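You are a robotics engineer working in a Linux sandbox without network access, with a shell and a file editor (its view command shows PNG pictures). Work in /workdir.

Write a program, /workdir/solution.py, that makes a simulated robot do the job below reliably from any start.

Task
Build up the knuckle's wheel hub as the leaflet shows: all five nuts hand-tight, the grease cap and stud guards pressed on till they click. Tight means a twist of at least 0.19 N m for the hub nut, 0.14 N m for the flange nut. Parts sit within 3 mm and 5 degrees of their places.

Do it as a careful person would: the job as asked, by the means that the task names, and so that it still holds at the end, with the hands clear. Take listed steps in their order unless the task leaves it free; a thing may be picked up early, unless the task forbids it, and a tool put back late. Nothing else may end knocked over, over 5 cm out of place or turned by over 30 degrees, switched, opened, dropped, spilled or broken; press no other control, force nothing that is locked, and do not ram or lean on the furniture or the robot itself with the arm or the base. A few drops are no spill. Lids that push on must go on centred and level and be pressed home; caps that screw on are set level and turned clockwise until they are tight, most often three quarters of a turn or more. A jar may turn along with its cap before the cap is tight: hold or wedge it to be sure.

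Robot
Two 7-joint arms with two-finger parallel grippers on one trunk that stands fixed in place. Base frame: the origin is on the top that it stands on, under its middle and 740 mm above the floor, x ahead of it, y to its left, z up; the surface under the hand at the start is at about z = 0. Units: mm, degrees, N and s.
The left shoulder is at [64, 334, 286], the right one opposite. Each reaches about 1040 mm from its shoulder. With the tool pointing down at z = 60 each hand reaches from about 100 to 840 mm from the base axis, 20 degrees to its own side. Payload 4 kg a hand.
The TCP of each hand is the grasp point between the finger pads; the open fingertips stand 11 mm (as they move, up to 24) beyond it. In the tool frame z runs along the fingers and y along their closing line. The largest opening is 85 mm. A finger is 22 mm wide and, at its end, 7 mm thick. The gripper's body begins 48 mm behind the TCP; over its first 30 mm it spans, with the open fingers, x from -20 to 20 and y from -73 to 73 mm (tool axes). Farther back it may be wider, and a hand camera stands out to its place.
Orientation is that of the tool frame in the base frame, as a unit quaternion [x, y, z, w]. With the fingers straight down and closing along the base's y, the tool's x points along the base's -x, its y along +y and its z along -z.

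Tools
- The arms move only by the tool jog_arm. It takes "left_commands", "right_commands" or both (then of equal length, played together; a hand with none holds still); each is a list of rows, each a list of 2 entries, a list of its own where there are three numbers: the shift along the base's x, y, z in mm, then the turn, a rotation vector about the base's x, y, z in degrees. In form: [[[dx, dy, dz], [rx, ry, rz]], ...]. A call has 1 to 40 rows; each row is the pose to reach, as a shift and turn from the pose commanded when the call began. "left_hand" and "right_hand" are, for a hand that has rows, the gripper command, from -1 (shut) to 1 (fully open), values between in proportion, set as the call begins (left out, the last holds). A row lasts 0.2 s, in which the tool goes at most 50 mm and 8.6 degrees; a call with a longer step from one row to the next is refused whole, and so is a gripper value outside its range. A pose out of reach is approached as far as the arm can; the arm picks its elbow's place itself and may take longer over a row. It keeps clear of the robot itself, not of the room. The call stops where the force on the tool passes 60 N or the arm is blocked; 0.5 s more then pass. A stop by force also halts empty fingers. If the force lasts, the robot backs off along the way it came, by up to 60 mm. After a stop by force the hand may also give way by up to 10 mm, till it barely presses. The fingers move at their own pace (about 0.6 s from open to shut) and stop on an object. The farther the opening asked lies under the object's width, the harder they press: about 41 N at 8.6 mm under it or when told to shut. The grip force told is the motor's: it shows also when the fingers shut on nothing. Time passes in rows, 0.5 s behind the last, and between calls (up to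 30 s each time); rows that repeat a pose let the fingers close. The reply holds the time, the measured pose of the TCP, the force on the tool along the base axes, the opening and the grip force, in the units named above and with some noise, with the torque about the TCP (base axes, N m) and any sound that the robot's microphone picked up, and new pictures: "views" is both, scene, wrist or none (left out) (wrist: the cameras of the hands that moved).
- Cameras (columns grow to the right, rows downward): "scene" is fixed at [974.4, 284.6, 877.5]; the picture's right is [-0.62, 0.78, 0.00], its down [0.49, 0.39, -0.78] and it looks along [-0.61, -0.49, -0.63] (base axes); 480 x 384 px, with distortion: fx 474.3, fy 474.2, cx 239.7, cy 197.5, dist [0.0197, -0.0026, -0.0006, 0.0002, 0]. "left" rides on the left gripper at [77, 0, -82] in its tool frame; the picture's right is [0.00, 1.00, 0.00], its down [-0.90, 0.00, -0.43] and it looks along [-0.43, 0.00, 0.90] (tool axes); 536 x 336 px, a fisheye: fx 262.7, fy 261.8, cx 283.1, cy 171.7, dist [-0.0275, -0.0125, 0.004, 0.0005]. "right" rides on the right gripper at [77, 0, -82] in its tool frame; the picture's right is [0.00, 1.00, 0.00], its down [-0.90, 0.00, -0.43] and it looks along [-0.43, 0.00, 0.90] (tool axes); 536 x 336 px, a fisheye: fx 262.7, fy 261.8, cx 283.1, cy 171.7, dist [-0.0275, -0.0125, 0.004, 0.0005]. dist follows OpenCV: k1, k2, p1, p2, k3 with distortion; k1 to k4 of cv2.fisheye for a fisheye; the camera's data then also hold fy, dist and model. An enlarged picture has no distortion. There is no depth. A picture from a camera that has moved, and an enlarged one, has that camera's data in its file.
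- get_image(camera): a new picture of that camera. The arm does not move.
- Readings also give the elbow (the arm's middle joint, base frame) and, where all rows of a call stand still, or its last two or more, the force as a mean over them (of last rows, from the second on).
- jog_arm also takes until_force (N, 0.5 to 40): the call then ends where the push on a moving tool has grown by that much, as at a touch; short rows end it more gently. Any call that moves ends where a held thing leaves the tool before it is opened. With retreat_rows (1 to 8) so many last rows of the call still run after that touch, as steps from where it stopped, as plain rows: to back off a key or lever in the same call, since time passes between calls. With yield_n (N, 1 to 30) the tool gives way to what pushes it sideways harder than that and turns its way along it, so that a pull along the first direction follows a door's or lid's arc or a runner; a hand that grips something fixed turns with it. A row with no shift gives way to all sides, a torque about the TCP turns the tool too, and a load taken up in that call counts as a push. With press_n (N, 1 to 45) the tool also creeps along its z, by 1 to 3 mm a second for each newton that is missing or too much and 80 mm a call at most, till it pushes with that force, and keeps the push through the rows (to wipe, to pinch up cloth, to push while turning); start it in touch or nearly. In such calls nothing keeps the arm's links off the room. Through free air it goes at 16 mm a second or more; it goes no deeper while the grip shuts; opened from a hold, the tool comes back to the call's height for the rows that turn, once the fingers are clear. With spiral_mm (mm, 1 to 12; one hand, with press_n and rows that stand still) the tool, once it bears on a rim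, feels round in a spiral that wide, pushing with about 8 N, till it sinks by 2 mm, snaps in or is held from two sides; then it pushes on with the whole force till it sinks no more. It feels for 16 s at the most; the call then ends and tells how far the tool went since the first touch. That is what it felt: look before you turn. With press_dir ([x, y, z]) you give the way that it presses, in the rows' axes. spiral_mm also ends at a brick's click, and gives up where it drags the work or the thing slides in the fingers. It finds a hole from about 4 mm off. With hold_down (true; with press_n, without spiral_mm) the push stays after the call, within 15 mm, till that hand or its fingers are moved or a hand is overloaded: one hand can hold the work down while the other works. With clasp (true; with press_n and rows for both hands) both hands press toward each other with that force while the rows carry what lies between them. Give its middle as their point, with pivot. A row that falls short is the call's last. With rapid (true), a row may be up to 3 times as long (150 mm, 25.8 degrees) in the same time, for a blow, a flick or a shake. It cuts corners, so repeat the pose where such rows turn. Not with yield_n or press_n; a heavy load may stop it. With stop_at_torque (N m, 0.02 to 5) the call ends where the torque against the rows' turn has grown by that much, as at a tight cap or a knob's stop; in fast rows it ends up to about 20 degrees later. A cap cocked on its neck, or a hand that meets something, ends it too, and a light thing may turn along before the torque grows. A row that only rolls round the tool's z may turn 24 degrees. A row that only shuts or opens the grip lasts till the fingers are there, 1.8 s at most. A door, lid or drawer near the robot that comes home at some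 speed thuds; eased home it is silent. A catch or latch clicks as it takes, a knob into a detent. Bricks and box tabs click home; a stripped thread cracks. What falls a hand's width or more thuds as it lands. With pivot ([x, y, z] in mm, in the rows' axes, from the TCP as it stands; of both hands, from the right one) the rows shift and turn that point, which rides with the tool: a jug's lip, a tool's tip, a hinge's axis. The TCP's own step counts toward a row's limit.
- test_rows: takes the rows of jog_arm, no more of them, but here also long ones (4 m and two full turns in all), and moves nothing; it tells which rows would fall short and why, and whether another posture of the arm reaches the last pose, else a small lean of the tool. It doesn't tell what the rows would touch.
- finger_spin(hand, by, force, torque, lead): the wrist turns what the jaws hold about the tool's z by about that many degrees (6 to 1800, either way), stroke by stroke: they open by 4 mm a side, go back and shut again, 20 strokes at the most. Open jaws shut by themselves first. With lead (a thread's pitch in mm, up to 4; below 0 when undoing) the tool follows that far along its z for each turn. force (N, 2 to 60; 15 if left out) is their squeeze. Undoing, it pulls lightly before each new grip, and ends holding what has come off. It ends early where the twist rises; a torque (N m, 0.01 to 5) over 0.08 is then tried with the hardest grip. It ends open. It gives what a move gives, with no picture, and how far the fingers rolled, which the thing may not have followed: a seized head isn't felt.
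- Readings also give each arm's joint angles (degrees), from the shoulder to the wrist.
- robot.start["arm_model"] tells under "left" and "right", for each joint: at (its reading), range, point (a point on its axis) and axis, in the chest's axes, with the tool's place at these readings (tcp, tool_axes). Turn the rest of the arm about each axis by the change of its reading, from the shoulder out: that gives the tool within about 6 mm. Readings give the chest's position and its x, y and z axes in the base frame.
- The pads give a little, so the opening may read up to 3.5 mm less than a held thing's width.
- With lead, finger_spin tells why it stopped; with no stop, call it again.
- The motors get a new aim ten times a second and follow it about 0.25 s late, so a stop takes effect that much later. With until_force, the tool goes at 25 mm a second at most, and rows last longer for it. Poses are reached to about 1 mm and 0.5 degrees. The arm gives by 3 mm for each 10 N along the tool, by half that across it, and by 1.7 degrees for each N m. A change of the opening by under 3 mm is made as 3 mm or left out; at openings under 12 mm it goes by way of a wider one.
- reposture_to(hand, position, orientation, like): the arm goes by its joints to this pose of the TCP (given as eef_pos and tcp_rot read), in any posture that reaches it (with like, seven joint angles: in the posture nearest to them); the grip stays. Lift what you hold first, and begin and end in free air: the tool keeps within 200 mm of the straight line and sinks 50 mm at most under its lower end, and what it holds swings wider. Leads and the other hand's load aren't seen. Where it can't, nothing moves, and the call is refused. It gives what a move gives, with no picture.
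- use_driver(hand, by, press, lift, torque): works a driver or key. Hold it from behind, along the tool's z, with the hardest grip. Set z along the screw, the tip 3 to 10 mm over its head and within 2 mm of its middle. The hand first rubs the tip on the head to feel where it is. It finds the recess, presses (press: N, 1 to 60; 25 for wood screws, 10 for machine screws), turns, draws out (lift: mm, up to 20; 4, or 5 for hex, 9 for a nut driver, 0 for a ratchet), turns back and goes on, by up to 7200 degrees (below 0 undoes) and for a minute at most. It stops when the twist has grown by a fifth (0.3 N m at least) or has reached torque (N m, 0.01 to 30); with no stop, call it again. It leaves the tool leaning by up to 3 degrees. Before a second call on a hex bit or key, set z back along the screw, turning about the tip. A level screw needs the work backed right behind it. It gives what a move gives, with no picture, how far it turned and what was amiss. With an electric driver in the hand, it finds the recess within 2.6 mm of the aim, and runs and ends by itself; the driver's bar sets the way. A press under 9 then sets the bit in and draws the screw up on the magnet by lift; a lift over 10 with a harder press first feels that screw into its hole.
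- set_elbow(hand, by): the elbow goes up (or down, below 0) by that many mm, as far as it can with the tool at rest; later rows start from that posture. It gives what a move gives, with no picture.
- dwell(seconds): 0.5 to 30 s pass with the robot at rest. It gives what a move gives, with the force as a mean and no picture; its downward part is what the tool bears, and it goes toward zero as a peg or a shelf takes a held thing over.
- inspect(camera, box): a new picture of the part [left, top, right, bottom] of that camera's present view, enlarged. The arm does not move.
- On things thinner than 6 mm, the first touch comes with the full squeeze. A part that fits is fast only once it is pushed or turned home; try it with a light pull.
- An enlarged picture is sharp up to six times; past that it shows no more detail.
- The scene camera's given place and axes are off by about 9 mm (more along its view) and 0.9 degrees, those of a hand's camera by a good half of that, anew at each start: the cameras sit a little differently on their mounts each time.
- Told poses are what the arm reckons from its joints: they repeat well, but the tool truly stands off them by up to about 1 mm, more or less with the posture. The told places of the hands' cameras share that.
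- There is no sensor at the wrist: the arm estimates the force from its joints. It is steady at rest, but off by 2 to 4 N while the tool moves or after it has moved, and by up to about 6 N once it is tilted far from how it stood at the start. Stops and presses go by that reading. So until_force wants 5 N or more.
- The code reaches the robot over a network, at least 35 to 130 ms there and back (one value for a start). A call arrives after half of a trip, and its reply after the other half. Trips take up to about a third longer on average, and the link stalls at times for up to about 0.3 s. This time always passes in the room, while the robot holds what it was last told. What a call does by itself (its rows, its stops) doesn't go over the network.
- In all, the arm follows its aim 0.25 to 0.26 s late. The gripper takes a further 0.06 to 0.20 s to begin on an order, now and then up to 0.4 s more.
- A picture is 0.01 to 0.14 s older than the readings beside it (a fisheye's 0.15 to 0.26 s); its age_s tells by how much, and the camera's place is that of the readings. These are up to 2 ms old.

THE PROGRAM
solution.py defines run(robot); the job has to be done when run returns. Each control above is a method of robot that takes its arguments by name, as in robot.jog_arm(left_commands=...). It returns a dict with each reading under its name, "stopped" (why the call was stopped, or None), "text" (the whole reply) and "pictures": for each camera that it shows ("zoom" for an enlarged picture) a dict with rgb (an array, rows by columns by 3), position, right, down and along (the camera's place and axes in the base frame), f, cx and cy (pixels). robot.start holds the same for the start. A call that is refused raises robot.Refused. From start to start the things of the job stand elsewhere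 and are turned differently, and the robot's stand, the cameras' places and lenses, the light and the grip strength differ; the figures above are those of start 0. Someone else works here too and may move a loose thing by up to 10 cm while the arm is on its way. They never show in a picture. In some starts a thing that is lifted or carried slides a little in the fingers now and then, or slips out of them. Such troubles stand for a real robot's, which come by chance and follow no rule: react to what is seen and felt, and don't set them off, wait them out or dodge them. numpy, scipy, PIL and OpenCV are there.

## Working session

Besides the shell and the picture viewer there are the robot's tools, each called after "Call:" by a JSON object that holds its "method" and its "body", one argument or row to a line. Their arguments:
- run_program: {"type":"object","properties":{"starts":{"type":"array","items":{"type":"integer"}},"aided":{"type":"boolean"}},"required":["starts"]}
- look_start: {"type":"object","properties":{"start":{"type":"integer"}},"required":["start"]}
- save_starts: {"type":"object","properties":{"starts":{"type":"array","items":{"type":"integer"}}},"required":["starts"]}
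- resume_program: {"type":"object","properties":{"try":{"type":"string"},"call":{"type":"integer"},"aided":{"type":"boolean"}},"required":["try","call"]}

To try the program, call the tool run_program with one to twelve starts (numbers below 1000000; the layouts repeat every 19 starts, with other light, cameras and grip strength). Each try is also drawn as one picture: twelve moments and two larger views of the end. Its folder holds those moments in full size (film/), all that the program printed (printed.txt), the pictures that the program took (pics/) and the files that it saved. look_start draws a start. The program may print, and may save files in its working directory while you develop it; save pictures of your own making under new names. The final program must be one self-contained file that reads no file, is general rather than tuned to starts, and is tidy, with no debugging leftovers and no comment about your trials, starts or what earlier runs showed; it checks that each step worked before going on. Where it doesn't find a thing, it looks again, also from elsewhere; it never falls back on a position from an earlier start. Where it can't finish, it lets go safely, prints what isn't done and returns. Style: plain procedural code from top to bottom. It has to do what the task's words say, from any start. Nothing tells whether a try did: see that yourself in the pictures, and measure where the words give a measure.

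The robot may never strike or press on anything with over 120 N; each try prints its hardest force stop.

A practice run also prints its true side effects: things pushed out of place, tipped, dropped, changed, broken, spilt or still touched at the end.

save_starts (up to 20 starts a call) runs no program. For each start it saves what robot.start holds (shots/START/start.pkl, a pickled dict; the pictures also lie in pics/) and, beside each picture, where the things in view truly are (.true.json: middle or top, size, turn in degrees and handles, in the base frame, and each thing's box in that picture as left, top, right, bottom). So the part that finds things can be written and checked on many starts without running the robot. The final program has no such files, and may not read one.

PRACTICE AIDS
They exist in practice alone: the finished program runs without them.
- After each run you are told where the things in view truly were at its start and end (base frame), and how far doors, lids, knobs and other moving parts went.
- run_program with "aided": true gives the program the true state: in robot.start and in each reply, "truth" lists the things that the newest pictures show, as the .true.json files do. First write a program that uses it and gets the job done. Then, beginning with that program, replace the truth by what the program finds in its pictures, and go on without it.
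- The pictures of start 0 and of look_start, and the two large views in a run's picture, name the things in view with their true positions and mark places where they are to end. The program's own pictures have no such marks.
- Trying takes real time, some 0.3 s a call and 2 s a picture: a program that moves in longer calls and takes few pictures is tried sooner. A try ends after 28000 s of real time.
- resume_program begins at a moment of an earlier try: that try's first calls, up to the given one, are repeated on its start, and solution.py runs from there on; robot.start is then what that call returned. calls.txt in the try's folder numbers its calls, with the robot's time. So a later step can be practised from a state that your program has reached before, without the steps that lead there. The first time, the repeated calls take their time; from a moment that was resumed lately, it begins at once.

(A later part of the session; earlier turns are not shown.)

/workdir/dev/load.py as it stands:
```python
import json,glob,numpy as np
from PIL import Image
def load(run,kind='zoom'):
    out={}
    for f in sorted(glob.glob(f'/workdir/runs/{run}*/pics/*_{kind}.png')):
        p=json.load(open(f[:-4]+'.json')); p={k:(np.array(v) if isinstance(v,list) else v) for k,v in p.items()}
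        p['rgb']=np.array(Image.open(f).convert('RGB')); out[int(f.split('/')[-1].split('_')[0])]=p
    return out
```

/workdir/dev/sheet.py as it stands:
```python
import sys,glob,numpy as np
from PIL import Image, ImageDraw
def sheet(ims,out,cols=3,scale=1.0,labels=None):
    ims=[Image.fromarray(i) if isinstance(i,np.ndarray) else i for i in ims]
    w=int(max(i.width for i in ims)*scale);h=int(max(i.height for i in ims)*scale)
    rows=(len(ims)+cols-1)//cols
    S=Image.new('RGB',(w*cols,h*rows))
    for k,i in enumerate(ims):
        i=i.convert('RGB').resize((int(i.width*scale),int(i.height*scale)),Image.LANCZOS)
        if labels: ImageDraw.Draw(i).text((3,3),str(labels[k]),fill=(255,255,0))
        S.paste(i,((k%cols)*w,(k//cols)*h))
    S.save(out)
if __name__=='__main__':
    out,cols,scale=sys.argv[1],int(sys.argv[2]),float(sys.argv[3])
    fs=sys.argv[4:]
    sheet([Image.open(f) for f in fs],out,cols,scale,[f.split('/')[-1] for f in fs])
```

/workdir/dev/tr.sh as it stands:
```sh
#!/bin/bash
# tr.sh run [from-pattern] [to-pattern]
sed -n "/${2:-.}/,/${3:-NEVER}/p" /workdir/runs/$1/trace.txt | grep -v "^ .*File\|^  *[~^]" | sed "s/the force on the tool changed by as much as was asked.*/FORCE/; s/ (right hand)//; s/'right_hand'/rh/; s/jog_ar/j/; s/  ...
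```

```bash
cd /workdir; grep "=== step" runs/022_start42/trace.txt | sed -n 9,14p;  dev/tr.sh 022_start42 "=== step 9" "=== step 12" | grep -v "^[0-9]* \(look\|j \|repost\)" | cut -c1-170 | head -40; dev/tr.sh 022_start47 "=== step 3" "=== step 4" | cut -c1-170 | head -32
```

```text
=== step 8 call 269 wall 1216 flange nut
=== step 9 call 305 wall 1530 seal
=== step 10 call 420 wall 1754 hub
=== step 11 call 440 wall 1806 washer
=== step 12 call 459 wall 1849 hub nut
=== step 13 call 497 wall 2144 cap
=== step 9 call 305 wall 1530 seal
 GONE hub nut [190.7 20.5 -0.6]
 NEW hub nut [193.5 21.3 0.1] tilt 0 s 1.85
 NEW flange nut [278.5 -175.5 21.1] tilt 93 s 1.37
 GONE guard [394.9 -45.1 -0.1]
 GONE hub nut [192.1 20.6 -0.4]
 NEW guard [393.3 -49.1 -0.2] tilt 0 s 1.64
 NEW hub nut [190.6 18. -0.7] tilt 0 s 1.78
 GONE flange nut [278.5 -175.5 21.1]
 NEW seal [257.1 -824.7 0.3] tilt 0 s 1.90
 PICK seal [257.1 -824.7 0.3] yaw 0.0 axis [0. 0.] tilt 0 slant 0 askew 0
 INHAND seal shift [-0.2 0. -0.] turn [0. -1.8 -0.] rel [-62.2 -524.7 32.] yaw -0.6 axis [0.3 -1.9] q 0.58
 TRUTH grease seal [315.0, -300.0, 298.0] 159.0 2 [293.0, 303.0]
 INHAND seal shift [0.7 -0. 3.8] turn [-0. 1. -0.] rel [0.7 0. 295.3] yaw 75.2 axis [-1.3 0.2] q 0.64
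 TRUTH grease seal [315.0, -300.0, 255.0] 159.0 0 [251.0, 259.0]
 INHAND seal shift [-0. 0. -0.] turn [-0.1 -0.2 -0.] rel [0.4 -0.1 251.8] yaw 75.2 axis [0.3 0.1] q 0.60
 TRUTH grease seal [315.0, -300.0, 255.0] 159.0 0 [251.0, 259.0]
 ONSEAT seal ('[-0.6 0. 251.7] yaw -0.0 axis [0.1 -0.1]', array([0.7, 0.6, 0.2])) q 0.65
=== step 10 call 420 wall 1754 hub
 PICK hub [155.7 -75.5 1.] yaw -6.8 axis [0. 0.] tilt 0 slant 0 askew 0
 GONE hub nut [190.6 18. -0.7]
 INHAND hub shift [1. 0.1 0.6] turn [-0.1 0.1 0.4] rel [-159.8 224.3 30.8] yaw 83.0 axis [0. 0.7] q 0.61
 TRUTH wheel hub [314.0, -300.0, 337.0] -90.0 0 [299.0, 375.0]
 INHAND hub shift [0.1 0.1 0.] turn [-0.1 0.1 0.] rel [-0.5 -0.5 300.] yaw 0.3 axis [-0.1 0.3] q 0.61
 TRUTH wheel hub [315.0, -300.0, 250.0] -90.0 0 [212.0, 288.0]
 INHAND hub shift [-0.3 -0.1 -0.1] turn [0. -0.3 0.1] rel [0.8 0.2 212.9] yaw -0.4 axis [-0.1 -0.1] q 0.58
 TRUTH wheel hub [315.0, -300.0, 250.0] -90.0 0 [212.0, 288.0]
 ONSEAT hub ('[0.6 0. 212.6] yaw -0.3 axis [0.1 -0.]', array([0.6, 0.6, 0.1])) q 0.65
=== step 11 call 440 wall 1806 washer
 PICK washer [215.4 86.9 12.7] yaw 0.0 axis [0. 0.] tilt 0 slant 0 askew 0
 INHAND washer shift [-0.2 0. -0.1] turn [0. -0.3 0.] rel [-101.4 385.1 39.2] yaw -0.6 axis [0.4 0.6] q 0.61
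 TRUTH hub washer [316.0, -300.0, 301.0] 30.0 1 [299.0, 302.0]
 INHAND washer shift [-0. 0. -0.] turn [0.1 -0.2 0.] rel [0.2 0.1 299.5] yaw -59.8 axis [0.1 0.1] q 0.61
 TRUTH hub washer [316.0, -300.0, 280.0] 30.0 0 [279.0, 282.0]
 INHAND washer shift [-0.2 0. -0.1] turn [0. -1.1 0.] rel [0.3 0. 279.7] yaw -59.9 axis [1.1 -0.5] q 0.57
 TRUTH hub washer [316.0, -300.0, 277.0] 30.0 0 [276.0, 279.0]
 ONSEAT washer ('[1.5 -0.5 279.4] yaw -0.0 axis [-0.9 -0.2]', array([3.4, 1.6, 0.9])) q 0.55
=== step 12 call 459 wall 1849 hub nut
=== step 99 call 617 wall 2501 
=== step 3 call 115 wall 282 shield
116 j 3 t215 [331.8 -211.8 430.7] F [-1.1 0.5 -0.8] op 24.4 0 q3 16 
 PICK shield [150.6 -623.4 1.2] yaw -69.4 axis [0.1 0.] tilt 0 slant 10 askew 10
117 repost 0 t219 [362.9 -408.6 430.2] F [-1.1 2.2 -0.3] op 24.4 0 q3 34 
118 repost 0 t223 [259.9 -592.5 430.6] F [0. 0.5 -0.9] op 24.4 0 q3 15 
119 j 15 {rh: -0.69} t226 [227.4 -561.4 123.6] F [-0.7 0.8 0.5] op 13.6 0 q3 15 
120 look
121 j 5 t229 [221.4 -555.2 51.2] F [-0.2 -0.2 -0.3] op 13.6 0 q3 12 
122 j 3 {'until_force': 14} t230 [222.1 -554.5 31.4] F [-0.6 0.7 -0.5] op 13.6 0 q3 11 
123 j 1 {rh: -1.0} t232 [222.4 -554.5 31.5] F [0. 0.8 -0.6] op 3.2 23 q3 11 
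124 j 3 t233 [221. -555. 60.2] F [-1.6 0.4 -2.7] op 3.2 23 q3 12 
125 look
 INHAND shield shift [1.3 -0.8 2.] turn [1. -0.2 -0.4] rel [-164.3 -322.5 27.9] yaw -70.2 axis [-0.7 -0.9] q 0.73
126 j 30 t240 [226. -339.6 330.6] F [-0.6 0.1 -1.3] op 3.2 23 q3 -2 
127 look
 TRUTH splash shield [301.0, -318.0, 306.0] 90.0 1 [297.0, 316.0]
 INHAND shield shift [-0. -0.5 0.4] turn [0.9 0.4 -0.3] rel [0.4 -1.4 299.7] yaw 89.6 axis [1.1 -0.] q 0.74
128 j 2 t241 [225.4 -338.7 328.9] F [-0.6 0.6 -1.1] op 3.2 23 q3 -2 
129 j 2 t242 [225.3 -339. 329.3] F [-0.5 -0.1 -1.] op 3.2 24 q3 -2 
130 j 19 {'until_force': 10} t246 [224.9 -339.1 257.8] F [-6.2 -0.6 4.4] op 6.0 26 q3 -3 
131 look
 TRUTH splash shield [294.0, -315.0, 267.0] 90.0 26 [219.0, 316.0]
 INHAND failed q 0.2210598828803658
Going on after trouble with the shield: the shield does not sit in the fingers as it should
132 j 40 t256 [146.1 -639. 138.5] F [-0.3 1.9 -2.8] op 3.2 23 q3 38 
133 j 12 t260 [113.4 -746.8 56.6] F [-0.5 -0.7 -1.8] op 3.2 23 q3 44 
134 j 8 {'until_force': 8} t262 [113.1 -746.9 30.8] F [-0.5 0.9 -0.1] op 3.2 22 q3 41 stopped in row 8: FORCE
135 j 1 {rh: -0.74} t263 [113. -747. 30.8] F [-0.8 0.4 -0.4] op 10.8 0 q3 41 
136 j 22 t268 [60.6 -728.1 430.5] F [-0.4 0.4 -1.5] op 10.8 0 q3 68 
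137 repost 0 t272 [312.2 -569.1 430.] F [-0.9 1.2 -0.9] op 10.8 0 q3 -1 
138 repost 0 t275 [356.9 -314.6 430.] F [-0.6 0.4 -0.6] op 10.8 0 q3 -1 
139 j 4 t277 [304.2 -314.8 345.7] F [-0.3 -0.4 -0.6] op 10.8 0 q3 -1 
```

```bash
cd /workdir; grep -l "pop" runs/02*/trace.txt runs/01*/trace.txt; dev/tr.sh 022_start41 "=== step 15" "=== step 16" | tail -16 | cut -c1-230;  dev/tr.sh 022_start41 "=== step 14" "=== step 15" | tail -12 | cut -c1-230; head -c 600 runs/022_start41/calls.txt
```

```text
runs/021_start21/trace.txt
runs/022_start41/trace.txt
 INHAND guard shift [-0.2 0. 0.3] turn [0.4 -0.2 -0.6] rel [-34. 35.1 285.] yaw -104.2 axis [-0.1 -0.4] q 0.75
442 j 2 {'press_n': 12, 'spiral_mm': 4, 'press_dir': [-0.0, -0.0, -1.0]} t1681 [281. -265.5 294.1] F [-1.8 -0.8 1.3] op 17.1 24 q3 14 the right tool went since the first touch: [-0.9, 0.2, -
443 j 1 {'until_force': 10} t1682 [281. -265.5 294.] F [-3.5 -1.5 8.8] op 17.1 24 q3 14 
444 look
 TRUTH stud guard [281.0, -265.0, 278.0] 72.0 2 [265.0, 292.0]
 INHAND guard shift [-4.4 0.1 3.8] turn [-0.2 -2.1 0.1] rel [-38.2 38.5 261.7] yaw -104.4 axis [1.1 -1.6] q 0.63
445 j 10 {'press_n': 28, 'press_dir': [-0.0, -0.0, -1.0]} t1685 [280.9 -265.6 290.5] F [-7.2 -1.8 28.3] op 17.1 25 q3 14 
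446 j 1 {rh: -0.41} t1687 [281.2 -265.5 291.7] F [-0.4 -1.4 -0.1] op 24.8 0 q3 14 heard: pop
447 j 6 t1689 [292.6 -238.7 419.2] F [-1.1 -0.1 -0.5] op 24.8 0 q3 7 
448 j 2 t1690 [292.7 -238.5 429.4] F [-0.5 -0.5 -0.5] op 24.8 0 q3 7 
449 j 7 t1692 [337.2 -270.6 430.1] F [-1.4 -0.2 0.5] op 24.8 0 q3 16 
450 j 3 t1693 [283.3 -270.6 386.1] F [-0.4 -1. 1.] op 24.8 0 q3 16 
451 look
 TRUTH stud guard [280.0, -265.0, 280.0] 72.0 0 [267.0, 292.0]
 ONSEAT guard ('[-35. 35.1 268.] yaw 0.1 axis [2.5 0.1]', array([2.5, 0.7, 2.5])) q 0.68
=== step 16 call 451 wall 2110 guard
419 j 9 {'until_force': 10} t1640 [350.7 -265. 296.7] F [-1.3 -0.1 1.8] op 16.7 25 q3 -6 stopped in row 9: FORCE
420 look
 INHAND guard shift [-0. 0. -0.] turn [-0. 0.1 0.1] rel [33.5 34.3 266.8] yaw -15.0 axis [-0.3 -0.4] q 0.76
421 j 10 {'press_n': 28, 'press_dir': [-0.0, -0.0, -1.0]} t1643 [352.1 -264.5 290.3] F [-5.2 -0.8 27.6] op 16.7 24 q3 -7 heard: snap
422 j 1 {rh: -0.41} t1645 [351.8 -264.7 290.3] F [-0.7 -0.8 0.9] op 24.8 0 q3 -7 
423 j 6 t1647 [366.7 -259.9 418.1] F [-0.7 -0.5 -0.3] op 24.8 0 q3 -6 
424 j 2 t1648 [366.8 -260.4 430.] F [-0.9 -1.1 0.] op 25.1 0 q3 -6 
425 j 3 t1649 [407.9 -269.9 430.3] F [-1.7 0. 0.9] op 25.1 0 q3 -4 
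426 j 3 t1650 [351.4 -270.2 386.1] F [0.7 -1.6 0.8] op 25.1 0 q3 -5 
427 look
 ONSEAT guard ('[33.5 34.9 265.8] yaw 0.0 axis [2.5 0.2]', array([0.3, 1.1, 2.5])) q 0.72
=== step 15 call 427 wall 2030 guard
1 7.9 s reposture_to
2 16.7 s reposture_to
3 17.8 s jog_arm
4 18.8 s jog_arm
5 18.9 s inspect
6 24.4 s jog_arm
7 24.6 s inspect
8 27.9 s jog_arm
9 28.0 s inspect
10 30.2 s jog_arm
11 30.3 s inspect
12 32.4 s jog_arm
13 32.5 s inspect
14 35.7 s jog_arm
15 35.8 s inspect
16 39.4 s jog_arm
17 39.5 s inspect
18 47.2 s reposture_to
19 48.4 s jog_arm
20 48.5 s inspect
21 56.1 s jog_arm
22 58.9 s reposture_to
23 59.9 s jog_arm
24 60.0 s inspect
25 64.6 s jog_arm
26 65.8 s jog_arm
27 66.8 s jog_arm
28 67.0 s inspect
29 68.0 s jog_arm
30 70.0 s reposture_to
31 71.1 s jog_arm
32 71.2 s inspect
33 73.0 s
```

```bash
cd /workdir; dev/tr.sh 022_start47 "=== step 11" "=== step 12" | grep -A4 "PICK\|until_force" | grep -v "look\|repost\|^--" | cut -c1-150 | head -60; cat /tmp/slips.py | head -30
```

```text
 PICK washer [214.2 84.4 12.] yaw 0.0 axis [-0. 0.] tilt 0 slant 0 askew 0
383 j 15 {rh: -0.01} t1454 [219.1 82.2 128.8] F [0.6 -0.6 -0.3] op 41.6 0 q3 -3 
385 j 5 t1457 [213.4 85.1 55.4] F [-0.8 0. 0.3] op 41.6 0 q3 -3 
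386 j 3 {'until_force': 14} t1459 [213.9 84.8 35.5] F [0.9 0.6 0.2] op 41.6 0 q3 -3 
387 j 1 {rh: -1.0} t1460 [213.7 85.1 36.2] F [0.9 0.8 0.2] op 32.0 26 q3 -3 
388 j 3 t1461 [213.8 85.1 66.1] F [0.5 -0.6 -1.3] op 32.0 27 q3 -3 
 INHAND washer shift [0.5 -0.1 0.3] turn [0.1 1.2 -0.1] rel [-100.3 385.1 43.1] yaw 0.5 axis [-0.9 -0.9] q 0.55
 PICK washer [267.1 -105.4 -0.6] yaw 0.0 axis [-0. -0.] tilt 0 slant 15 askew 15
399 j 3 t1482 [313.8 -11.5 430.1] F [1. -0.1 -0.4] op 0.0 20 q3 -3 
400 j 8 t1484 [207.5 -46.8 429.7] F [0.5 -0.7 0.4] op 0.0 21 q3 -13 
401 j 16 {rh: -0.01} t1488 [255.8 -94.2 117.1] F [0.2 -1.1 -0.2] op 41.6 0 q3 -8 
404 j 3 {'until_force': 14} t1492 [265.3 -104.1 26.3] F [-1. 0.9 -0.3] op 41.6 0 q3 3 
405 j 1 t1493 [266.7 -103.9 24.7] F [-1.1 1. 0.5] op 41.6 0 q3 2 
406 j 1 {rh: -1.0} t1495 [267. -102.9 28.7] F [-2.4 0.8 11.9] op 0.0 19 q3 2 
407 j 1 {rh: -0.01} t1496 [266.6 -103.2 28.5] F [0.1 0.2 -0.4] op 42.0 0 q3 2 
Going on after trouble with the washer: the washer is not in the fingers
 PICK washer [277. -99.6 -0.5] yaw -0.0 axis [-0. -0.] tilt 0 slant 20 askew 20
416 j 3 t1518 [314.2 -10.5 429.7] F [-1.4 -1.1 0.1] op 42.0 0 q3 -3 
417 j 10 t1521 [186.4 -46.7 430.1] F [-0.4 -0.6 -0.3] op 42.0 0 q3 -15 
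418 j 16 {rh: -0.01} t1524 [258.3 -89.6 116.7] F [0. 0.5 0.3] op 42.0 0 q3 -8 
421 j 3 {'until_force': 14} t1529 [273.5 -97.7 26.9] F [0.2 0.1 1.] op 42.0 0 q3 6 
422 j 1 t1530 [273.9 -97.5 25.1] F [0.3 -0.4 3.] op 42.0 0 q3 6 
423 j 1 {rh: -1.0} t1531 [272.9 -95.4 29.7] F [-1.6 0.6 15.4] op 15.6 5 q3 5 
424 j 1 {rh: -0.01} t1533 [272.9 -95.9 29.6] F [0.7 -0.3 -0.7] op 41.6 0 q3 5 
Going on after trouble with the washer: the washer is not in the fingers
 PICK washer [276.3 -100.1 -0.5] yaw -0.0 axis [0. -0.] tilt 0 slant 10 askew 10
434 j 3 t1555 [313.1 -10.2 428.5] F [-0.1 0. 0.7] op 41.6 0 q3 -4 
435 j 8 t1558 [236.9 -61.2 429.8] F [-1.4 -0.2 -0.1] op 41.6 0 q3 -11 
436 j 16 {rh: -0.01} t1561 [268.8 -92.5 117.7] F [0.1 -0.3 0.7] op 41.6 0 q3 -6 
441 j 3 {'until_force': 14} t1569 [273.8 -99.2 26.4] F [-1. 0.6 1.6] op 41.6 0 q3 10 
442 j 1 t1570 [273.3 -98.8 25.] F [-0.7 -0.8 3.6] op 41.6 0 q3 9 
443 j 1 {rh: -1.0} t1572 [273. -97.4 26.5] F [-0.4 0.7 1.5] op 0.0 18 q3 9 stopped in row 1: the held thing left the tool
444 j 1 {rh: -0.01} t1573 [272.8 -97.7 26.8] F [-0.4 1.3 0.7] op 42.0 0 q3 9 
Going on after trouble with the washer: the washer is not in the fingers
 PICK washer [271.7 -100. -0.5] yaw -0.0 axis [-0. -0.] tilt 0 slant 10 askew 10
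453 j 3 t1595 [314. -10.3 429.7] F [-0.8 -0.2 0.] op 42.0 0 q3 -3 
454 j 8 t1597 [232.2 -60.2 431.1] F [-0.7 0.3 0.] op 42.0 0 q3 -10 
455 j 16 {rh: -0.01} t1601 [263.6 -92.3 117.2] F [-0.7 0.2 1.2] op 42.0 0 q3 -6 
459 j 3 {'until_force': 14} t1608 [272.5 -98.2 25.7] F [-0.7 0.9 0.2] op 42.0 0 q3 2 
460 j 1 t1608 [272.7 -97.4 23.9] F [-1.6 -0.4 2.4] op 42.0 0 q3 3 
461 j 1 {rh: -1.0} t1610 [272.7 -96.6 28.] F [-1.5 -0.4 13.1] op 0.0 17 q3 2 
462 j 1 {rh: -0.01} t1611 [272.5 -96.7 27.8] F [0.5 0.2 0.] op 42.0 0 q3 2 
Going on after trouble with the washer: the washer is not in the fingers
 PICK washer [273.6 -98.4 -0.5] yaw 0.0 axis [-0. -0.] tilt 0 slant 10 askew 10
471 j 3 t1632 [314.2 -10.3 430.1] F [-0.2 -0.9 -1.5] op 42.0 0 q3 -4 
472 j 18 t1636 [233.7 -58.6 430.] F [-0.8 0.2 -0.3] op 42.0 0 q3 1 
473 j 16 {rh: -0.01} t1640 [266.3 -91.1 117.] F [-0.9 0.4 1.1] op 42.0 0 q3 6 
476 j 3 {'until_force': 14} t1645 [270.3 -94.8 27.5] F [-0.7 0.1 0.5] op 42.0 0 q3 19 
477 j 1 t1646 [268.9 -94.1 24.5] F [-0.7 -0.5 3.7] op 42.0 0 q3 19 
478 j 1 {rh: -1.0} t1648 [268.1 -92.6 29.] F [-4.1 1.1 14.5] op 0.0 17 q3 18 
479 j 1 {rh: -0.01} t1649 [268. -92.7 29.3] F [-0.5 0.7 0.2] op 42.0 0 q3 18 
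Going on after trouble with the washer: the washer is not in the fingers
 PICK washer [279.3 -96. -0.4] yaw -0.0 axis [0. -0.] tilt 0 slant 5 askew 5
489 j 3 t1673 [314.1 -9.8 430.7] F [-1.4 -1.3 -0.3] op 42.0 0 q3 -1 
490 j 6 t1675 [298.8 -77.4 429.5] F [-0.3 0.1 -1.] op 42.0 0 q3 4 
491 j 16 {rh: -0.01} t1678 [283.3 -91.6 117.4] F [-1.4 0.2 -0.2] op 42.0 0 q3 2 
494 j 3 {'until_force': 14} t1684 [281.3 -91.3 26.2] F [-0.8 0.7 0.3] op 42.0 0 q3 3 
495 j 1 t1685 [280.7 -90.8 24.7] F [-0.3 0.3 0.7] op 42.0 0 q3 3 
496 j 1 {rh: -1.0} t1686 [280.9 -88.9 28.7] F [-1.8 2.3 11.2] op 0.0 17 q3 3 
497 j 1 {rh: -0.01} t1688 [280.9 -88.9 28.9] F [-0.5 0.3 -0.5] op 42.0 0 q3 3 
import re,glob,numpy as np
for f in sorted(glob.glob('/workdir/runs/02[01]_*/trace.txt')):
    L=open(f).read().split('\n'); kind=None; last=None; grip=None
    for i,l in enumerate(L):
        m=re.match(r'=== step \d+ call \d+ wall \d+ ?(.*)',l)
        if m: kind=m[1]
        m=re.match(r'(\d+) jog_ar L?(\d+) .*?t(\d+) \[(.*?)\]',l)
        if m:
            p=np.array(m[4].split(),float); t=int(m[3])
            if "-1.0}" in l: grip=(t,p)
            if 'left the tool' in l and grip:
                r=re.search(r'row (\d+)',l)
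                print(f.split('/')[-2],kind,'dt',t-grip[0],'moved',round(np.linalg.norm(p-grip[1])),'row',r and r[1],'of',m[2],p)
```

```bash
cd /workdir; grep -h "heard" runs/02[12]*/trace.txt | sed 's/.*heard/heard/' | sort | uniq -c | sort -rn | head; grep -B7 -A8 "pop" runs/021_start21/trace.txt | sed "s/the force on the tool changed by as much as was asked.*/FORCE/" | cut -c1-200 | grep -v look; grep "^442" runs/022_start41/trace.txt; dev/tr.sh 022_start50 "=== step 1 " "^150 " | grep -v "look\|repost" | cut -c1-160 | grep -B2 -A1 "PICK\|left the\|INHAND\|NEW\|blocked" | head -70
```

```text
     38 heard: snap
     17 heard: snap | stopped in row 2 (right hand): it sank and bears again, or is held from two sides
      2 heard: thud | stopped in row 9 (right hand): the held thing left the tool
      2 heard: thud
      2 heard: snap | stopped in row 9 (right hand): the force on the tool changed by as much as was asked; the commanded pose now lies on the row's line, as far along as the tool got
      2 heard: pop
      1 heard: thud | stopped in row 21 (right hand): the held thing left the tool
      1 heard: thud | stopped in row 13 (right hand): the held thing left the tool
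      1 heard: thud | stopped in row 11 (right hand): the held thing left the tool
      1 heard: snap | stopped in row 6 (right hand): the force on the tool changed by as much as was asked; the commanded pose now lies on the row's line, as far along as the tool got
   INHAND guard shift [ 1.6 -0.1 -3.7] turn [-0.  -6.2 -0.1] rel [-32.8 -33.9 272.3] yaw -29.6 axis [5.8 1.4] q 0.78
660 jog_ar 2 {'press_n': 12, 'spiral_mm': 4, 'press_dir': [-0.0, -0.0, -1.0]} t2044 [ 278.2 -235.6  295.3] F [-1.   1.2  0.1] op 17.0 22 q3 12 the right tool went since the first touch: [0.5, -0.4, -0
661 jog_ar 2 {'until_force': 10} t2046 [ 278.6 -235.6  294.9] F [-1.3  0.3 -0.4] op 17.0 22 q3 12 stopped in row 2 (right hand): FORCE
   TRUTH stud guard [281.0, -235.0, 280.0] 12.0 1 [267.0, 292.0]
   INHAND guard shift [-0.4  0.  -0.2] turn [-0.  -1.3 -0. ] rel [-32.5 -34.2 271.7] yaw -29.8 axis [7.5 1.4] q 0.82
663 jog_ar 10 {'press_n': 28, 'press_dir': [-0.0, -0.0, -1.0]} t2048 [ 279.4 -235.2  289.7] F [-7.9 -1.1 29.2] op 17.0 23 q3 12 heard: snap
664 jog_ar 1 {'right_hand': -0.41} t2050 [ 279.6 -235.   290.4] F [-0.4  0.4 -0.2] op 25.2 0 q3 12 heard: pop
665 jog_ar 6  t2052 [ 286.2 -229.   418.3] F [-0.6 -0.2 -1.1] op 25.2 0 q3 10 
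666 jog_ar 2  t2053 [ 288.8 -228.   429.4] F [-0.1 -0.5 -0.4] op 25.2 0 q3 10 
667 jog_ar 3  t2054 [ 341.1 -238.2  430.6] F [-1.6  0.5 -0.8] op 25.2 0 q3 14 
668 jog_ar 3  t2055 [ 286.5 -237.2  396.4] F [-0.2 -0.5 -0.7] op 25.2 0 q3 13 
   TRUTH stud guard [281.0, -234.0, 280.0] 11.0 0 [267.0, 292.0]
   ONSEAT guard ('[-36.2 -34.1 267.3] yaw 0.3 axis [ 2.7 -0.2]', array([1.8, 1.9, 2.7])) q 0.70
=== step 17 call 669 wall 2669 guard
442 jog_ar 2 {'press_n': 12, 'spiral_mm': 4, 'press_dir': [-0.0, -0.0, -1.0]} t1681 [ 281.  -265.5  294.1] F [-1.8 -0.8  1.3] op 17.1 24 q3 14 the right tool went since the first touch: [-0.9, 0.2, -19.7] | heard: snap | stopped in row 2 (right hand): it sank and bears again, or is held from two sides
=== step 1 call 76 wall 213 bush
77 j 3 t150 [457.5 -239.9 430.8] F [-2. -0.4 -1.3] op 28.8 0 q3 0 
 PICK bush [352.8 -139.5 0.2] yaw -0.0 axis [0. -0.] tilt 0 slant 15 askew 15
78 j 7 t153 [411.6 -80.2 430.2] F [-1.8 -0.3 0.4] op 28.8 0 q3 -13 
79 j 15 {rh: -0.29} t157 [365.4 -127.9 137.5] F [-1. -0.4 0.4] op 28.8 0 q3 -12 
 NEW guard [396.9 -124.5 25.] tilt 180 s 1.57
81 j 5 t161 [354.1 -134.5 67.3] F [-2.2 1.3 -0.1] op 28.8 0 q3 -10 
82 j 3 {'until_force': 14} t162 [354.7 -133.8 46.8] F [-1.8 -0.7 -0.6] op 28.8 0 q3 -9 
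83 j 1 {rh: -1.0} t163 [354.7 -133.9 46.8] F [-1.8 -0.9 -0.2] op 19.7 35 q3 -9 
84 j 3 t165 [354.5 -133.5 77.4] F [-1.5 -1.4 -1.3] op 0.0 27 q3 -10 stopped in row 3: the held thing left the tool
Going on after trouble with the bush: stopped in row 3: the held thing left the tool; the commanded pose is now the measured one
85 j 18 t169 [392.5 -96.4 430.5] F [-1.2 -0.5 0.4] op 0.0 28 q3 -14 
87 j 4 t172 [300.3 -90.4 359.8] F [-2.5 0.2 0.7] op 0.0 28 q3 -2 
 TRUTH guide bush [361.0, -142.0, 9.0] 82.0 77 [-6.0, 23.0]
 NEW bush [351.4 -130.5 5.6] tilt 77 s 1.68
 PICK bush [351.4 -130.5 5.6] yaw -58.6 axis [31.9 -45.9] tilt 77 slant 45 askew 120
89 j 3 t177 [313.9 -10.7 430.2] F [-1.1 0. -2.2] op 0.0 28 q3 -3 
--
91 j 19 {rh: -0.29} t185 [355. -111.7 114.2] F [-1.6 1.4 -0.6] op 30.0 0 q3 24 
 TRUTH guide bush [361.0, -142.0, 9.0] 82.0 77 [-6.0, 23.0]
 NEW guard [397.4 -125. -0.] tilt 0 s 1.61
Going on after trouble with the bush: the bush does not lie as it seemed
--
99 j 4 t210 [299.6 -90.3 360.5] F [-0.6 0.5 1.3] op 30.0 0 q3 9 
 TRUTH guide bush [361.0, -142.0, 9.0] 82.0 77 [-6.0, 23.0]
 NEW hub nut [396.6 77. -0.4] tilt 0 s 1.56
101 j 3 t213 [353.3 -81.1 430.4] F [0.3 -0.9 -1.8] op 30.0 0 q3 14 
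 PICK guard [395.6 -125.4 -0.] yaw -0.0 axis [-0. 0.] tilt 0 slant 0 askew 0
103 j 15 {rh: -0.36} t221 [395.6 -125.2 123.1] F [-1.5 0. 0.] op 26.9 0 q3 -2 
--
108 j 3 t228 [396.6 -123.9 58.9] F [-1.7 -0.7 -1.] op 16.8 35 q3 -1 
 TRUTH guide bush [361.0, -142.0, 9.0] 82.0 77 [-6.0, 23.0]
 INHAND guard shift [-0.4 0. 0.3] turn [-0.1 -3.7 -0.2] rel [82.3 176.4 32.] yaw -0.4 axis [2.9 1.7] q 0.76
110 j 7 t230 [433.6 -11.5 56.5] F [-2.1 0.2 -0.5] op 16.8 35 q3 0 
--
112 j 1 {rh: -0.41} t234 [433.4 -10.7 27.8] F [-0.7 -0.6 0.2] op 24.7 0 q3 0 
113 j 21 t238 [415.1 -22.4 430.6] F [0.3 -0.2 -1.6] op 24.7 0 q3 -1 
 PICK bush [350.7 -130.4 5.3] yaw -61.6 axis [32.5 -45.6] tilt 78 slant 50 askew 125
114 j 12 t243 [289.6 80. 430.4] F [-0.8 0.1 -0.3] op 24.7 0 q3 10 
--
120 j 3 t254 [363.3 -142.3 59.4] F [-1.2 0.4 -1.5] op 19.9 35 q3 22 
 TRUTH guide bush [359.0, -144.0, 39.0] 121.0 78 [26.0, 52.0]
 INHAND bush shift [0.3 -1.3 0.1] turn [-0.1 -0.5 3.6] rel [35.4 168.8 35.8] yaw -54.2 axis [30.1 -47.1] q 0.80
122 j 19 t258 [413.1 240.8 59.7] F [-0.1 -0.3 -2.1] op 19.9 35 q3 18 
--
124 j 1 {rh: -0.34} t262 [412.2 240.9 27.] F [-0.6 -0.2 -0.6] op 28.8 0 q3 18 
125 j 26 t267 [251.3 98.7 430.1] F [-1.2 -1.5 -1.] op 28.8 0 q3 4 
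 PICK bush [396.8 247.3 4.9] yaw 12.4 axis [48.6 -27.8] tilt 78 slant 38 askew 40
126 j 5 t270 [410.7 -16.5 430.7] F [-1.6 -0.3 -0.4] op 28.8 0 q3 7 
--
130 j 3 {'until_force': 14} t279 [428.2 229.2 26.6] F [-1.1 -0.5 1.4] op 28.8 0 q3 -8 
131 j 1 {rh: -1.0} t280 [428.2 229.2 26.8] F [-1. -0.6 1.8] op 19.7 35 q3 -8 
132 j 3 t281 [427.3 230.3 56.5] F [-1.2 -0.8 0.2] op 0.0 28 q3 -8 stopped in row 3: the held thing left the tool
Going on after trouble with the bush: stopped in row 3: the held thing left the tool; the commanded pose is now the measured one
133 j 23 t286 [421.1 -30.1 430.3] F [-1. 1.1 -0.5] op 0.0 28 q3 5 
--
 TRUTH guide bush [428.0, 259.0, 9.0] 57.0 77 [-7.0, 24.0]
 GONE hub nut [396.6 77. -0.4]
 NEW bush [415.7 268.7 4.8] tilt 78 s 1.73
 PICK bush [415.7 268.7 4.8] yaw -21.2 axis [49.1 -27.1] tilt 78 slant 28 askew 50
137 j 3 t294 [352.8 37.8 430.6] F [0.1 0. 0.8] op 0.0 28 q3 -13 
--
145 j 3 t309 [442.6 251.2 56.5] F [-1.9 0.8 -1.3] op 19.7 35 q3 -5 
 TRUTH guide bush [430.0, 260.0, 38.0] 57.0 77 [23.0, 53.0]
 INHAND bush shift [-0.2 0.1 -0.1] turn [0. 0.4 0.2] rel [99.8 566.4 34.6] yaw -30.0 axis [48.8 -27.1] q 0.88
147 j 26 t315 [416.3 230.8 83.8] F [1.5 -0.7 -5.1] op 19.7 35 q3 -57 the right upper arm leant on something, up to 71 N | hardest press of base, trunk or arm so
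Going on after trouble with the bush: stopped in row 26: the arm was blocked (upper arm on something outside); the commanded pose is now the measured one
148 j 4 t317 [417.6 232.2 87.1] F [1.3 -1.4 -0.5] op 19.7 34 q3 -57 the right upper arm leant on something, up to 66 N | hardest press of base, trunk or arm so 
Going on after trouble with the bush: stopped in row 3: the arm was blocked (upper arm on something outside); the commanded pose is now the measured one
149 j 4 t318 [413.4 232.5 85.8] F [-0.2 -1.1 -3.9] op 19.7 35 q3 -58 the right upper arm leant on something, up to 59 N | hardest press of base, trunk or arm so
```

```bash
cd /workdir; dev/tr.sh 022_start41 "=== step 17" "NEVER" | grep -v "repost\| j " | cut -c1-160 | head -40; grep -n "NEW guard\|GONE guard" runs/022_start41/trace.txt | head -20; cat dev/pics.py; sed -n 1,60p dev/core.py
```

```text
=== step 17 call 472 wall 2174 guard
 PICK guard [388.2 9.2 25.] yaw 176.2 axis [-0. -0.] tilt 180 slant 50 askew 130
476 look
481 look
 INHAND guard shift [-1.3 -0.1 -1.2] turn [-0. 2.4 -0.4] rel [73.9 308.3 54.7] yaw 176.5 axis [-1.3 1.9] q 0.34
 PICK guard [403.9 100.3 17.3] yaw -149.6 axis [28.7 -49.6] tilt 90 slant 50 askew 40
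488 look
 TRUTH stud guard [413.0, 76.0, 8.0] 30.0 90 [-2.0, 19.0]
 GONE guard [403.9 100.3 17.3]
 NEW guard [407.1 86.6 6.4] tilt 90 s 1.70
Going on after trouble with the guard: the guard is no longer where it was
 PICK guard [407.1 86.6 6.4] yaw 119.3 axis [29. -49.4] tilt 90 slant 50 askew 40
492 look
 TRUTH stud guard [413.0, 76.0, 8.0] 30.0 90 [-2.0, 19.0]
497 look
 TRUTH stud guard [413.0, 75.0, 39.0] 30.0 90 [29.0, 49.0]
 INHAND guard shift [-0. 0.1 0.1] turn [-0. -0.4 0.6] rel [92.7 385.7 36.1] yaw -110.3 axis [28.6 -49.6] q 0.82
499 look
 TRUTH stud guard [351.0, -337.0, 307.0] -160.0 179 [294.0, 320.0]
 INHAND guard shift [0. -0.1 -0.2] turn [0. -0.5 -0.1] rel [35. -34.4 295.7] yaw 120.6 axis [0.2 -0.2] q 0.69
502 look
 TRUTH stud guard [351.0, -337.0, 300.0] -160.0 179 [287.0, 313.0]
 INHAND guard shift [0. 0.2 1.2] turn [-0. 3. 0.3] rel [34.1 -34.1 287.7] yaw 119.6 axis [-1.5 2.8] q 0.80
505 look
 TRUTH stud guard [350.0, -340.0, 300.0] -161.0 179 [287.0, 313.0]
 INHAND guard shift [-0.2 -0. 0.] turn [0. -0.7 -0.3] rel [33.5 -35.8 287.8] yaw 119.7 axis [-1.3 1.4] q 0.78
507 look
 TRUTH stud guard [350.0, -340.0, 308.0] -161.0 180 [295.0, 320.0]
 INHAND guard shift [-0. 0. -0.] turn [0. -0. -0.] rel [33.3 -36.5 294.9] yaw 119.7 axis [-1.4 2.2] q 0.78
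510 look
 TRUTH stud guard [352.0, -339.0, 300.0] -160.0 178 [287.0, 313.0]
 INHAND guard shift [0. -0. 0.] turn [0. -0. -0.] rel [34.4 -35.4 287.8] yaw 120.3 axis [0.1 -0.3] q 0.78
513 look
 TRUTH stud guard [353.0, -339.0, 300.0] -161.0 177 [287.0, 313.0]
 INHAND guard shift [-0. -0. -0.] turn [0. -0. -0.1] rel [36.4 -34.9 287.9] yaw 120.2 axis [-0.1 -0.7] q 0.79
515 look
 TRUTH stud guard [353.0, -339.0, 308.0] -161.0 177 [294.0, 321.0]
 INHAND guard shift [-0. 0. -0.] turn [-0. -0. 0.] rel [36. -34.7 295.4] yaw 120.1 axis [-0.1 -0.6] q 0.79
519 look
 TRUTH stud guard [352.0, -339.0, 300.0] -161.0 178 [287.0, 313.0]
28:   NEW guard [ 501.3 -123.4    0.1] tilt 0 s 1.77
54:   NEW guard [390.3   9.9  -0. ] tilt 0 s 1.73
63:   NEW guard [358.1 185.3  -0.1] tilt 0 s 1.82
70:   NEW guard [413.8 127.   -0. ] tilt 0 s 1.75
146:   NEW guard [388.2   9.2  25. ] tilt 180 s 1.70
689:   GONE guard [403.9 100.3  17.3]
690:   NEW guard [407.1  86.6   6.4] tilt 90 s 1.70
765:   NEW guard [ 414.4 -534.9   26.5] tilt 180 s 1.75
exec(open('/workdir/dev/core.py').read())
run=sys.argv[1]; ims=[]; ns=list(map(int,sys.argv[2:]))
for n in ns:
    v=RV(run,n); ims.append(overlay(v,[(dict(SHAPES[k],sunk=-1),b) for k,a,b in v['fits']],1))
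sheet(ims,'/tmp/s.png',min(3,len(ims)),.75 if len(ims)>2 else 1,ns)
import glob,sys,pickle,time,json
sys.path.insert(0,'/workdir/dev')
exec(''.join(open(f).read() for f in sorted(glob.glob('/workdir/src/*.py'))))
from sheet import sheet
np.set_printoptions(precision=2,suppress=True,linewidth=170)
NOM=frame([77,0,-82],Rot.from_matrix(np.array([[0,1,0],[-.9033,0,-.429],[-.429,0,.9033]]).T).as_matrix())
def mount_from(x): return NOM@frame(x[:3],Rot.from_rotvec(x[3:6],degrees=True).as_matrix())
def mount_to(M):
    D=np.linalg.inv(NOM)@M; return np.r_[D[:3,3],Rot.from_matrix(D[:3,:3]).as_rotvec(degrees=True)]
world["mount"]=mount_from([0.87,5.43,-3.4,-0.53,0.72,-0.43])
def V(e):
    s=e['state'];h=e['hand']
    return make_view(e['pic'],frame(s[h+'_eef_pos'],Rot.from_quat(s[h+'_tcp_rot']).as_matrix()),s[h+'_opening'])
def L(run): return [e for e in pickle.load(open(glob.glob(f'/workdir/runs/{run}*/log.pkl')[0],'rb')) if e['box'] is not None]
def overlay(v,items,scale=1,mask=None,crop=None):
    im=cv2.resize((255*(v['rgb']/255.)**.8).astype(np.uint8),None,fx=scale,fy=scale,interpolation=cv2.INTER_CUBIC)
    if mask is not None:
        m=cv2.resize(mask.astype(np.uint8),None,fx=scale,fy=scale,interpolation=cv2.INTER_NEAREST)
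        im[cv2.morphologyEx(m,cv2.MORPH_GRADIENT,np.ones((2,2)))>0]=(0,160,255)
    U=[]
    for sh,P in items:
        sh=SHAPES[sh] if isinstance(sh,str) else sh
        p,t,_=visible_edges(v,sh,P,np.zeros_like(v['fingers']) if mask is None else mask)
        for u in project(v,placed(P,p)):
            q=np.round((u+.5)*scale-.5).astype(int); U.append(q); im[q[1]:q[1]+1+(scale>1),q[0]:q[0]+1+(scale>1)]=(255,0,0) if sh.get('colour') not in('red','bronze') else (0,255,0)
    if crop and U:
        U=np.array(U); c=(U.min(0)+U.max(0))//2; r=int((U.max(0)-U.min(0)).max()*.56)
        im=cv2.resize(cv2.getRectSubPix(im,(2*r,2*r),(float(c[0]),float(c[1]))),(crop,crop),interpolation=cv2.INTER_AREA)
    return im
def pr(P):
    return np.r_[P[:3,3],heading(P[:3,0]),angle_between(P[:3,2],Z)]
from load import load
def V6(p):
    R=Rot.from_matrix(np.array([p[k] for k in('right','down','along')]).T).as_matrix()
    return make_view(p,frame(p['position'],R)@np.linalg.inv(NOM),85)
TR={'shield':[upright(255,-596.5,0,-2)],'bearing':[upright(405,-465,0,-82)],'seal':[upright(410,-659)],'hub':[upright(409,-74,0,98)],'washer':[upright(215,85,12)],
 'bush':[upright(485,-288),upright(80,-175)],'sensor':[upright(195,176)],'flange nut':[upright(158,-145,0,40),upright(244,10,0,-170),upright(294,-160,0,-123),upright(450,162,0,-13)],
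 'hub nut':[upright(314,173,0,-91)],'cap':[upright(420,-288)],'guard':[upright(281,-61),upright(373,92)]}
def part_views():
    out={}
    vs=[V6(p) for p in load('006').values() if p['rgb'].shape[0]==536]+[V(e) for e in L('007') if e['pic']['rgb'].shape[0]==536]
    for v in vs:
        for k,Ps in TR.items():
            for P in Ps:
                u=project(v,placed(P,SHAPES[k]['hull']))
                if u.min()>-40 and u.max()<576 and np.ptp(u,axis=0).max()>150: out.setdefault(k,[]).append((v,P))
    return out
NAMES={'splash shield':'shield','bearing unit':'bearing','grease seal':'seal','wheel hub':'hub','hub washer':'washer','guide bush':'bush','speed sensor':'sensor','flange nut':'flange nut','hub nut':'hub nut','grease cap':'cap','stud guard':'guard'}
def true_parts(s):
    out=[]
    for t in json.load(open(f'/workdir/shots/{s%19}/pics/000_scene.true.json'))['things']:
        k=NAMES[t['name']]; R=turn(Z,t['yaw'])
        out.append((k,frame(np.array(t['centre'])-R@SHAPES[k]['middle'],R),t['tilt']))
    return out
def survey_views(s,run='013',tags=('S',)):
    E=[e for e in pickle.load(open(f'/workdir/runs/{run}_start{s}/log.pkl','rb'))]
    world['mount']=E[0]['mount']; world['knuckle']=E[0]['K']
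    return [V(e) for e in E if e['tag'] in tags]
def report(s,verbose=False):
    T=true_parts(s); used=set(); msg=[]; errs=[]
```

```bash
cd /workdir; sed -n 60,120p dev/core.py; sed -n 143,147p runs/022_start41/trace.txt | cut -c1-100; n=$(head -146 runs/022_start41/trace.txt | grep look | tail -1 | cut -d' ' -f1); n0=$(head -54 runs/022_start41/trace.txt | grep look | tail -1 | cut -d' ' -f1); echo $n0 $n; export OMP_NUM_THREADS=1; python3 dev/pics.py 022_start41 $n0 $n 476 481 492 497
```

```text
    T=true_parts(s); used=set(); msg=[]; errs=[]
    for k,P,tilt in T:
        c=placed(P,SHAPES[k]['middle']); m=[(np.linalg.norm(placed(t['pose'],SHAPES[k]['middle'])-c),i) for i,t in enumerate(things) if t['kind']==k]
        if not m or min(m)[0]>12: msg.append(f'MISS {k} {c.round()}'); continue
        d,i=min(m); used.add(i); tl=angle_between(things[i]['pose'][:3,2],Z); errs.append(things[i]['score'])
        if abs(tl-tilt)>8 or (d>3 and k!='shield'): msg.append(f'OFF {k} {c.round()} d{d:.1f} tilt {tl:.0f}/{tilt} s{things[i]["score"]:.2f}')
    rest=[t for i,t in enumerate(things) if i not in used]
    msg.append('fix '+' '.join(f"{t['kind']}:{t['score']:.2f}" for t in rest if t['kind'] in FIXTURES))
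    g=[t for t in rest if t['kind']=='guard']
    msg.append('guards '+' '.join(f"{t['pose'][:2,3].round()}/{angle_between(t['pose'][:3,2],Z):.0f}" for t in g))
    for t in rest:
        if t['kind'] not in FIXTURES+('guard',): msg.append(f"EXTRA {t['kind']} {t['pose'][:3,3].round()} tilt {angle_between(t['pose'][:3,2],Z):.0f} s{t['score']:.2f}")
    print(s,'minscore %.2f'%min(errs),' | '.join(msg))
SEATS=[('bush',upright(90,64,205)),('bush',upright(90,-64,205)),
 ('sensor',frame([-41,87,237],turn(Z,114.5)@turn(Y,31))@upright(0,0,-19)),('shield',upright(0,0,229,90)),('bearing',upright(0,0,206,90))]+[('flange nut',upright(x,y,237)) for x,y in STUDS]+[('seal',upright(0,0,250)),('hub',upright(0,0,208)),('washer',upright(0,0,272)),('hub nut',upright(0,0,275)),('cap',upright(0,0,270))]+[('guard',upright(x,y,262)) for x,y in WHEEL_STUDS]
TILTED={0:('bush',None),2:('sensor',None),9:('hub',None),11:('hub',None),12:('hub',None)}
def load_layout(s):
    things.clear(); fitted.clear()
    if s in (0,1,2,6,8,9,11,12):
        try: things[:]=pickle.load(open(f'/tmp/things{s}.pkl','rb')); survey_views(s,tags=())
        except FileNotFoundError:
            learn_wood(survey_views(s,tags=('K0',))[0])
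            for v in survey_views(s): take_stock(v)
            pickle.dump(things,open(f'/tmp/things{s}.pkl','wb'))
        return
    dy=50 if s==17 else 0; world['knuckle']=upright(315,-300+dy)
    for k,P,t in true_parts(s):
        if k=='shield': P=shield_true(s)
        things.append(dict(kind=k,pose=P))
    for k,P in (('rack',upright(325,-35+dy)),('washer rest',upright(215,85+dy)),('hub holder',upright(215,-65+dy))): things.append(dict(kind=k,pose=P))
def shield_true(s):
    return [P for k,P,t in true_parts(s) if k=='shield'][0]
def RV(run,n):
    e=[v for v in pickle.load(open(f'/workdir/runs/{run}/views.pkl','rb')) if v['n']==n][0]
    world['mount']=e['mount']
    v=make_view(dict(rgb=cv2.imread(f'/workdir/runs/{run}/v{n:04d}.png')[...,::-1].copy(),f=e['f'],cx=e['centre'][0],cy=e['centre'][1]),e['tool'],e['opening']); v['fits']=e['fits']; return v
97 repost 0  t188 [464.3 -90.9 430. ] F [ 0.  -1.2 -0.1] op 27.6 0 q3 -1 
98 jog_ar 17 {'right_hand': -0.39} t192 [468.7 -35.3 106.8] F [ 1.1 -3.1 -0.5] op 27.6 0 q3 -3 
99 look
   NEW guard [388.2   9.2  25. ] tilt 180 s 1.70
   NEW sensor [465.1 -25.3  -0.3] tilt 0 s 1.82
41 99
```

View /tmp/s.png

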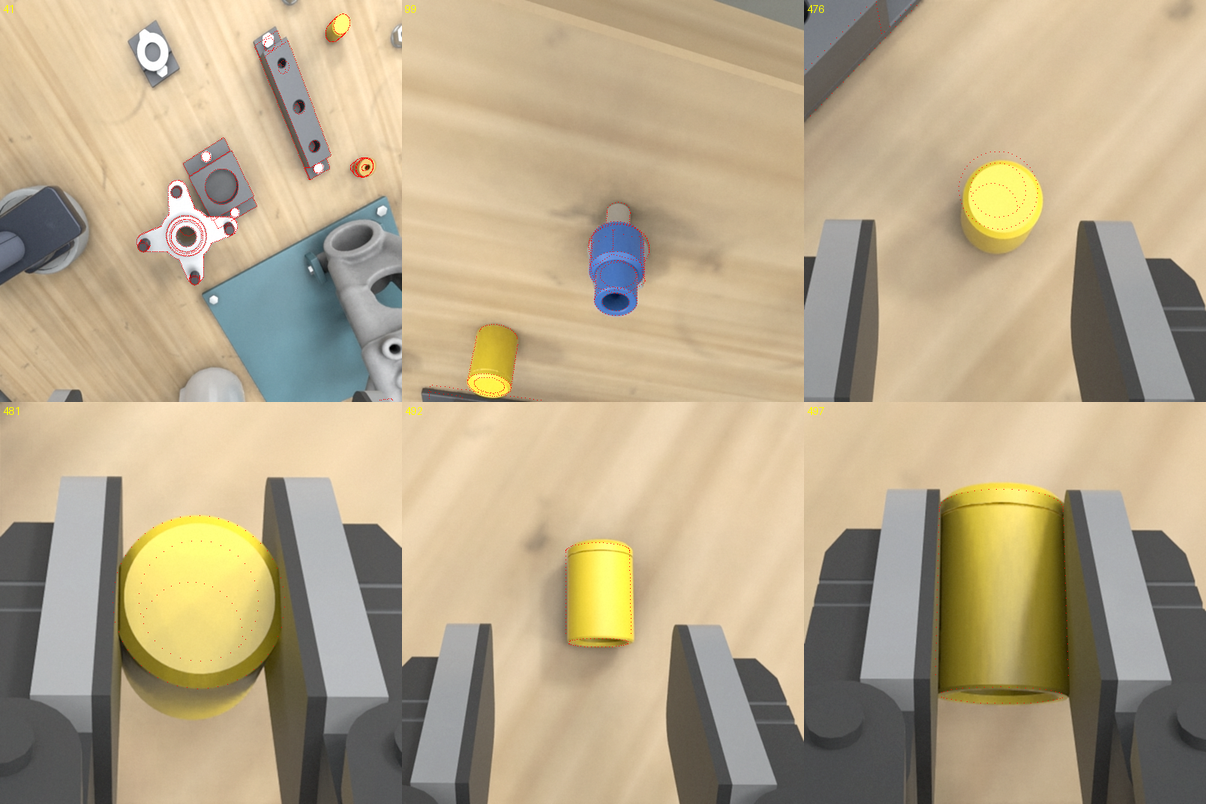

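```bash
cd /workdir; grep -n "seal" runs/022_start42/trace.txt | head -5 | cut -c1-120; grep -h GONE runs/022_*/trace.txt | awk '{print $2,($3~/^\[/?"":$3)}' | sort | uniq -c;  for r in runs/022_*; do awk -v r=${r#runs/} '/ look$/{n=$1} /GONE hub nut|GONE guard|GONE flange|GONE cap|GONE washer/{printf "%s:%s:%s ", substr(r,10),n,$2}' $r/trace.txt; done; echo; awk '/ look$/{n=$1} /NEW seal/{print n}' runs/022_start42/trace.txt; grep -B1 " look$" runs/022_start42/trace.txt | grep "\-6[34][0-9]\.\|\-5[56][0-9]\." | cut -c1-70 | head
```

```text
434:=== step 9 call 305 wall 1530 seal
539:   NEW seal [ 257.1 -824.7    0.3] tilt 0 s 1.90
540:   PICK seal [ 257.1 -824.7    0.3] yaw 0.0 axis [0. 0.] tilt 0 slant 0 askew 0
550:   INHAND seal shift [-0.2  0.  -0. ] turn [ 0.  -1.8 -0. ] rel [ -62.2 -524.7   32. ] yaw -0.6 axis [ 0.3 -1.9] q 0
553:   TRUTH grease seal [315.0, -300.0, 298.0] 159.0 2 [293.0, 303.0]
      7 bush 
     15 flange nut
      6 guard 
      1 hub holder
      6 hub nut
      1 rack 
      1 seal 
      4 sensor 
      6 washer 
39:45:washer 40:49:washer 41:41:flange 41:488:guard 42:57:flange 42:273:flange 42:321:hub 42:351:guard 42:351:hub 42:367:flange 42:424:hub 43:37:hub 43:45:washer 43:53:washer 43:53:flange 43:53:flange 45:24:flange 46:49:washer 46:49:flange 46:49:flange 46:49:flange 46:57:guard 46:191:flange 46:195:flange 47:24:flange 47:41:guard 47:57:guard 49:45:washer 50:49:hub 50:57:guard 50:136:hub 51:87:flange 51:290:flange 
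401
23 jog_ar 2  t56 [ 329.8 -559.6  399.8] F [-1.7  0.9 -0.2] op 85.2 0 q
27 jog_ar 2  t62 [ 399.7 -640.1  400.8] F [-0.9 -1.1 -0.6] op 85.2 0 q
31 jog_ar 2  t66 [ 191.2 -639.6  399.3] F [-1.3  0.4  0. ] op 85.2 0 q
337 jog_ar 2  t1332 [ 330.7 -558.7  399.9] F [-1.2 -0.2  0.6] op 30.4 
341 jog_ar 2  t1336 [ 399.5 -639.9  400.5] F [-1.3 -0.6  0.3] op 30.4 
345 jog_ar 2  t1341 [ 190.7 -640.2  400.4] F [-1.7  0.5  0.2] op 30.4 
384 jog_ar 5  t1415 [ 312.9 -564.4  338.4] F [-1.   0.4  1.3] op 30.4 
392 jog_ar 3  t1427 [ 329.4 -560.3  399.7] F [-1.6  0.2  1.1] op 30.4 
396 jog_ar 3  t1430 [ 399.7 -639.7  400.9] F [-2.4  1.2  1.2] op 30.4 
400 jog_ar 3  t1435 [ 190.6 -639.4  400.3] F [-2.5 -0.6  1.4] op 30.4 grep: warning: stray \ before -
```

```bash
cd /workdir; export OMP_NUM_THREADS=1; python3 dev/pics.py 022_start42 24 28 32 401 351 424
```

```text
(no output)
```

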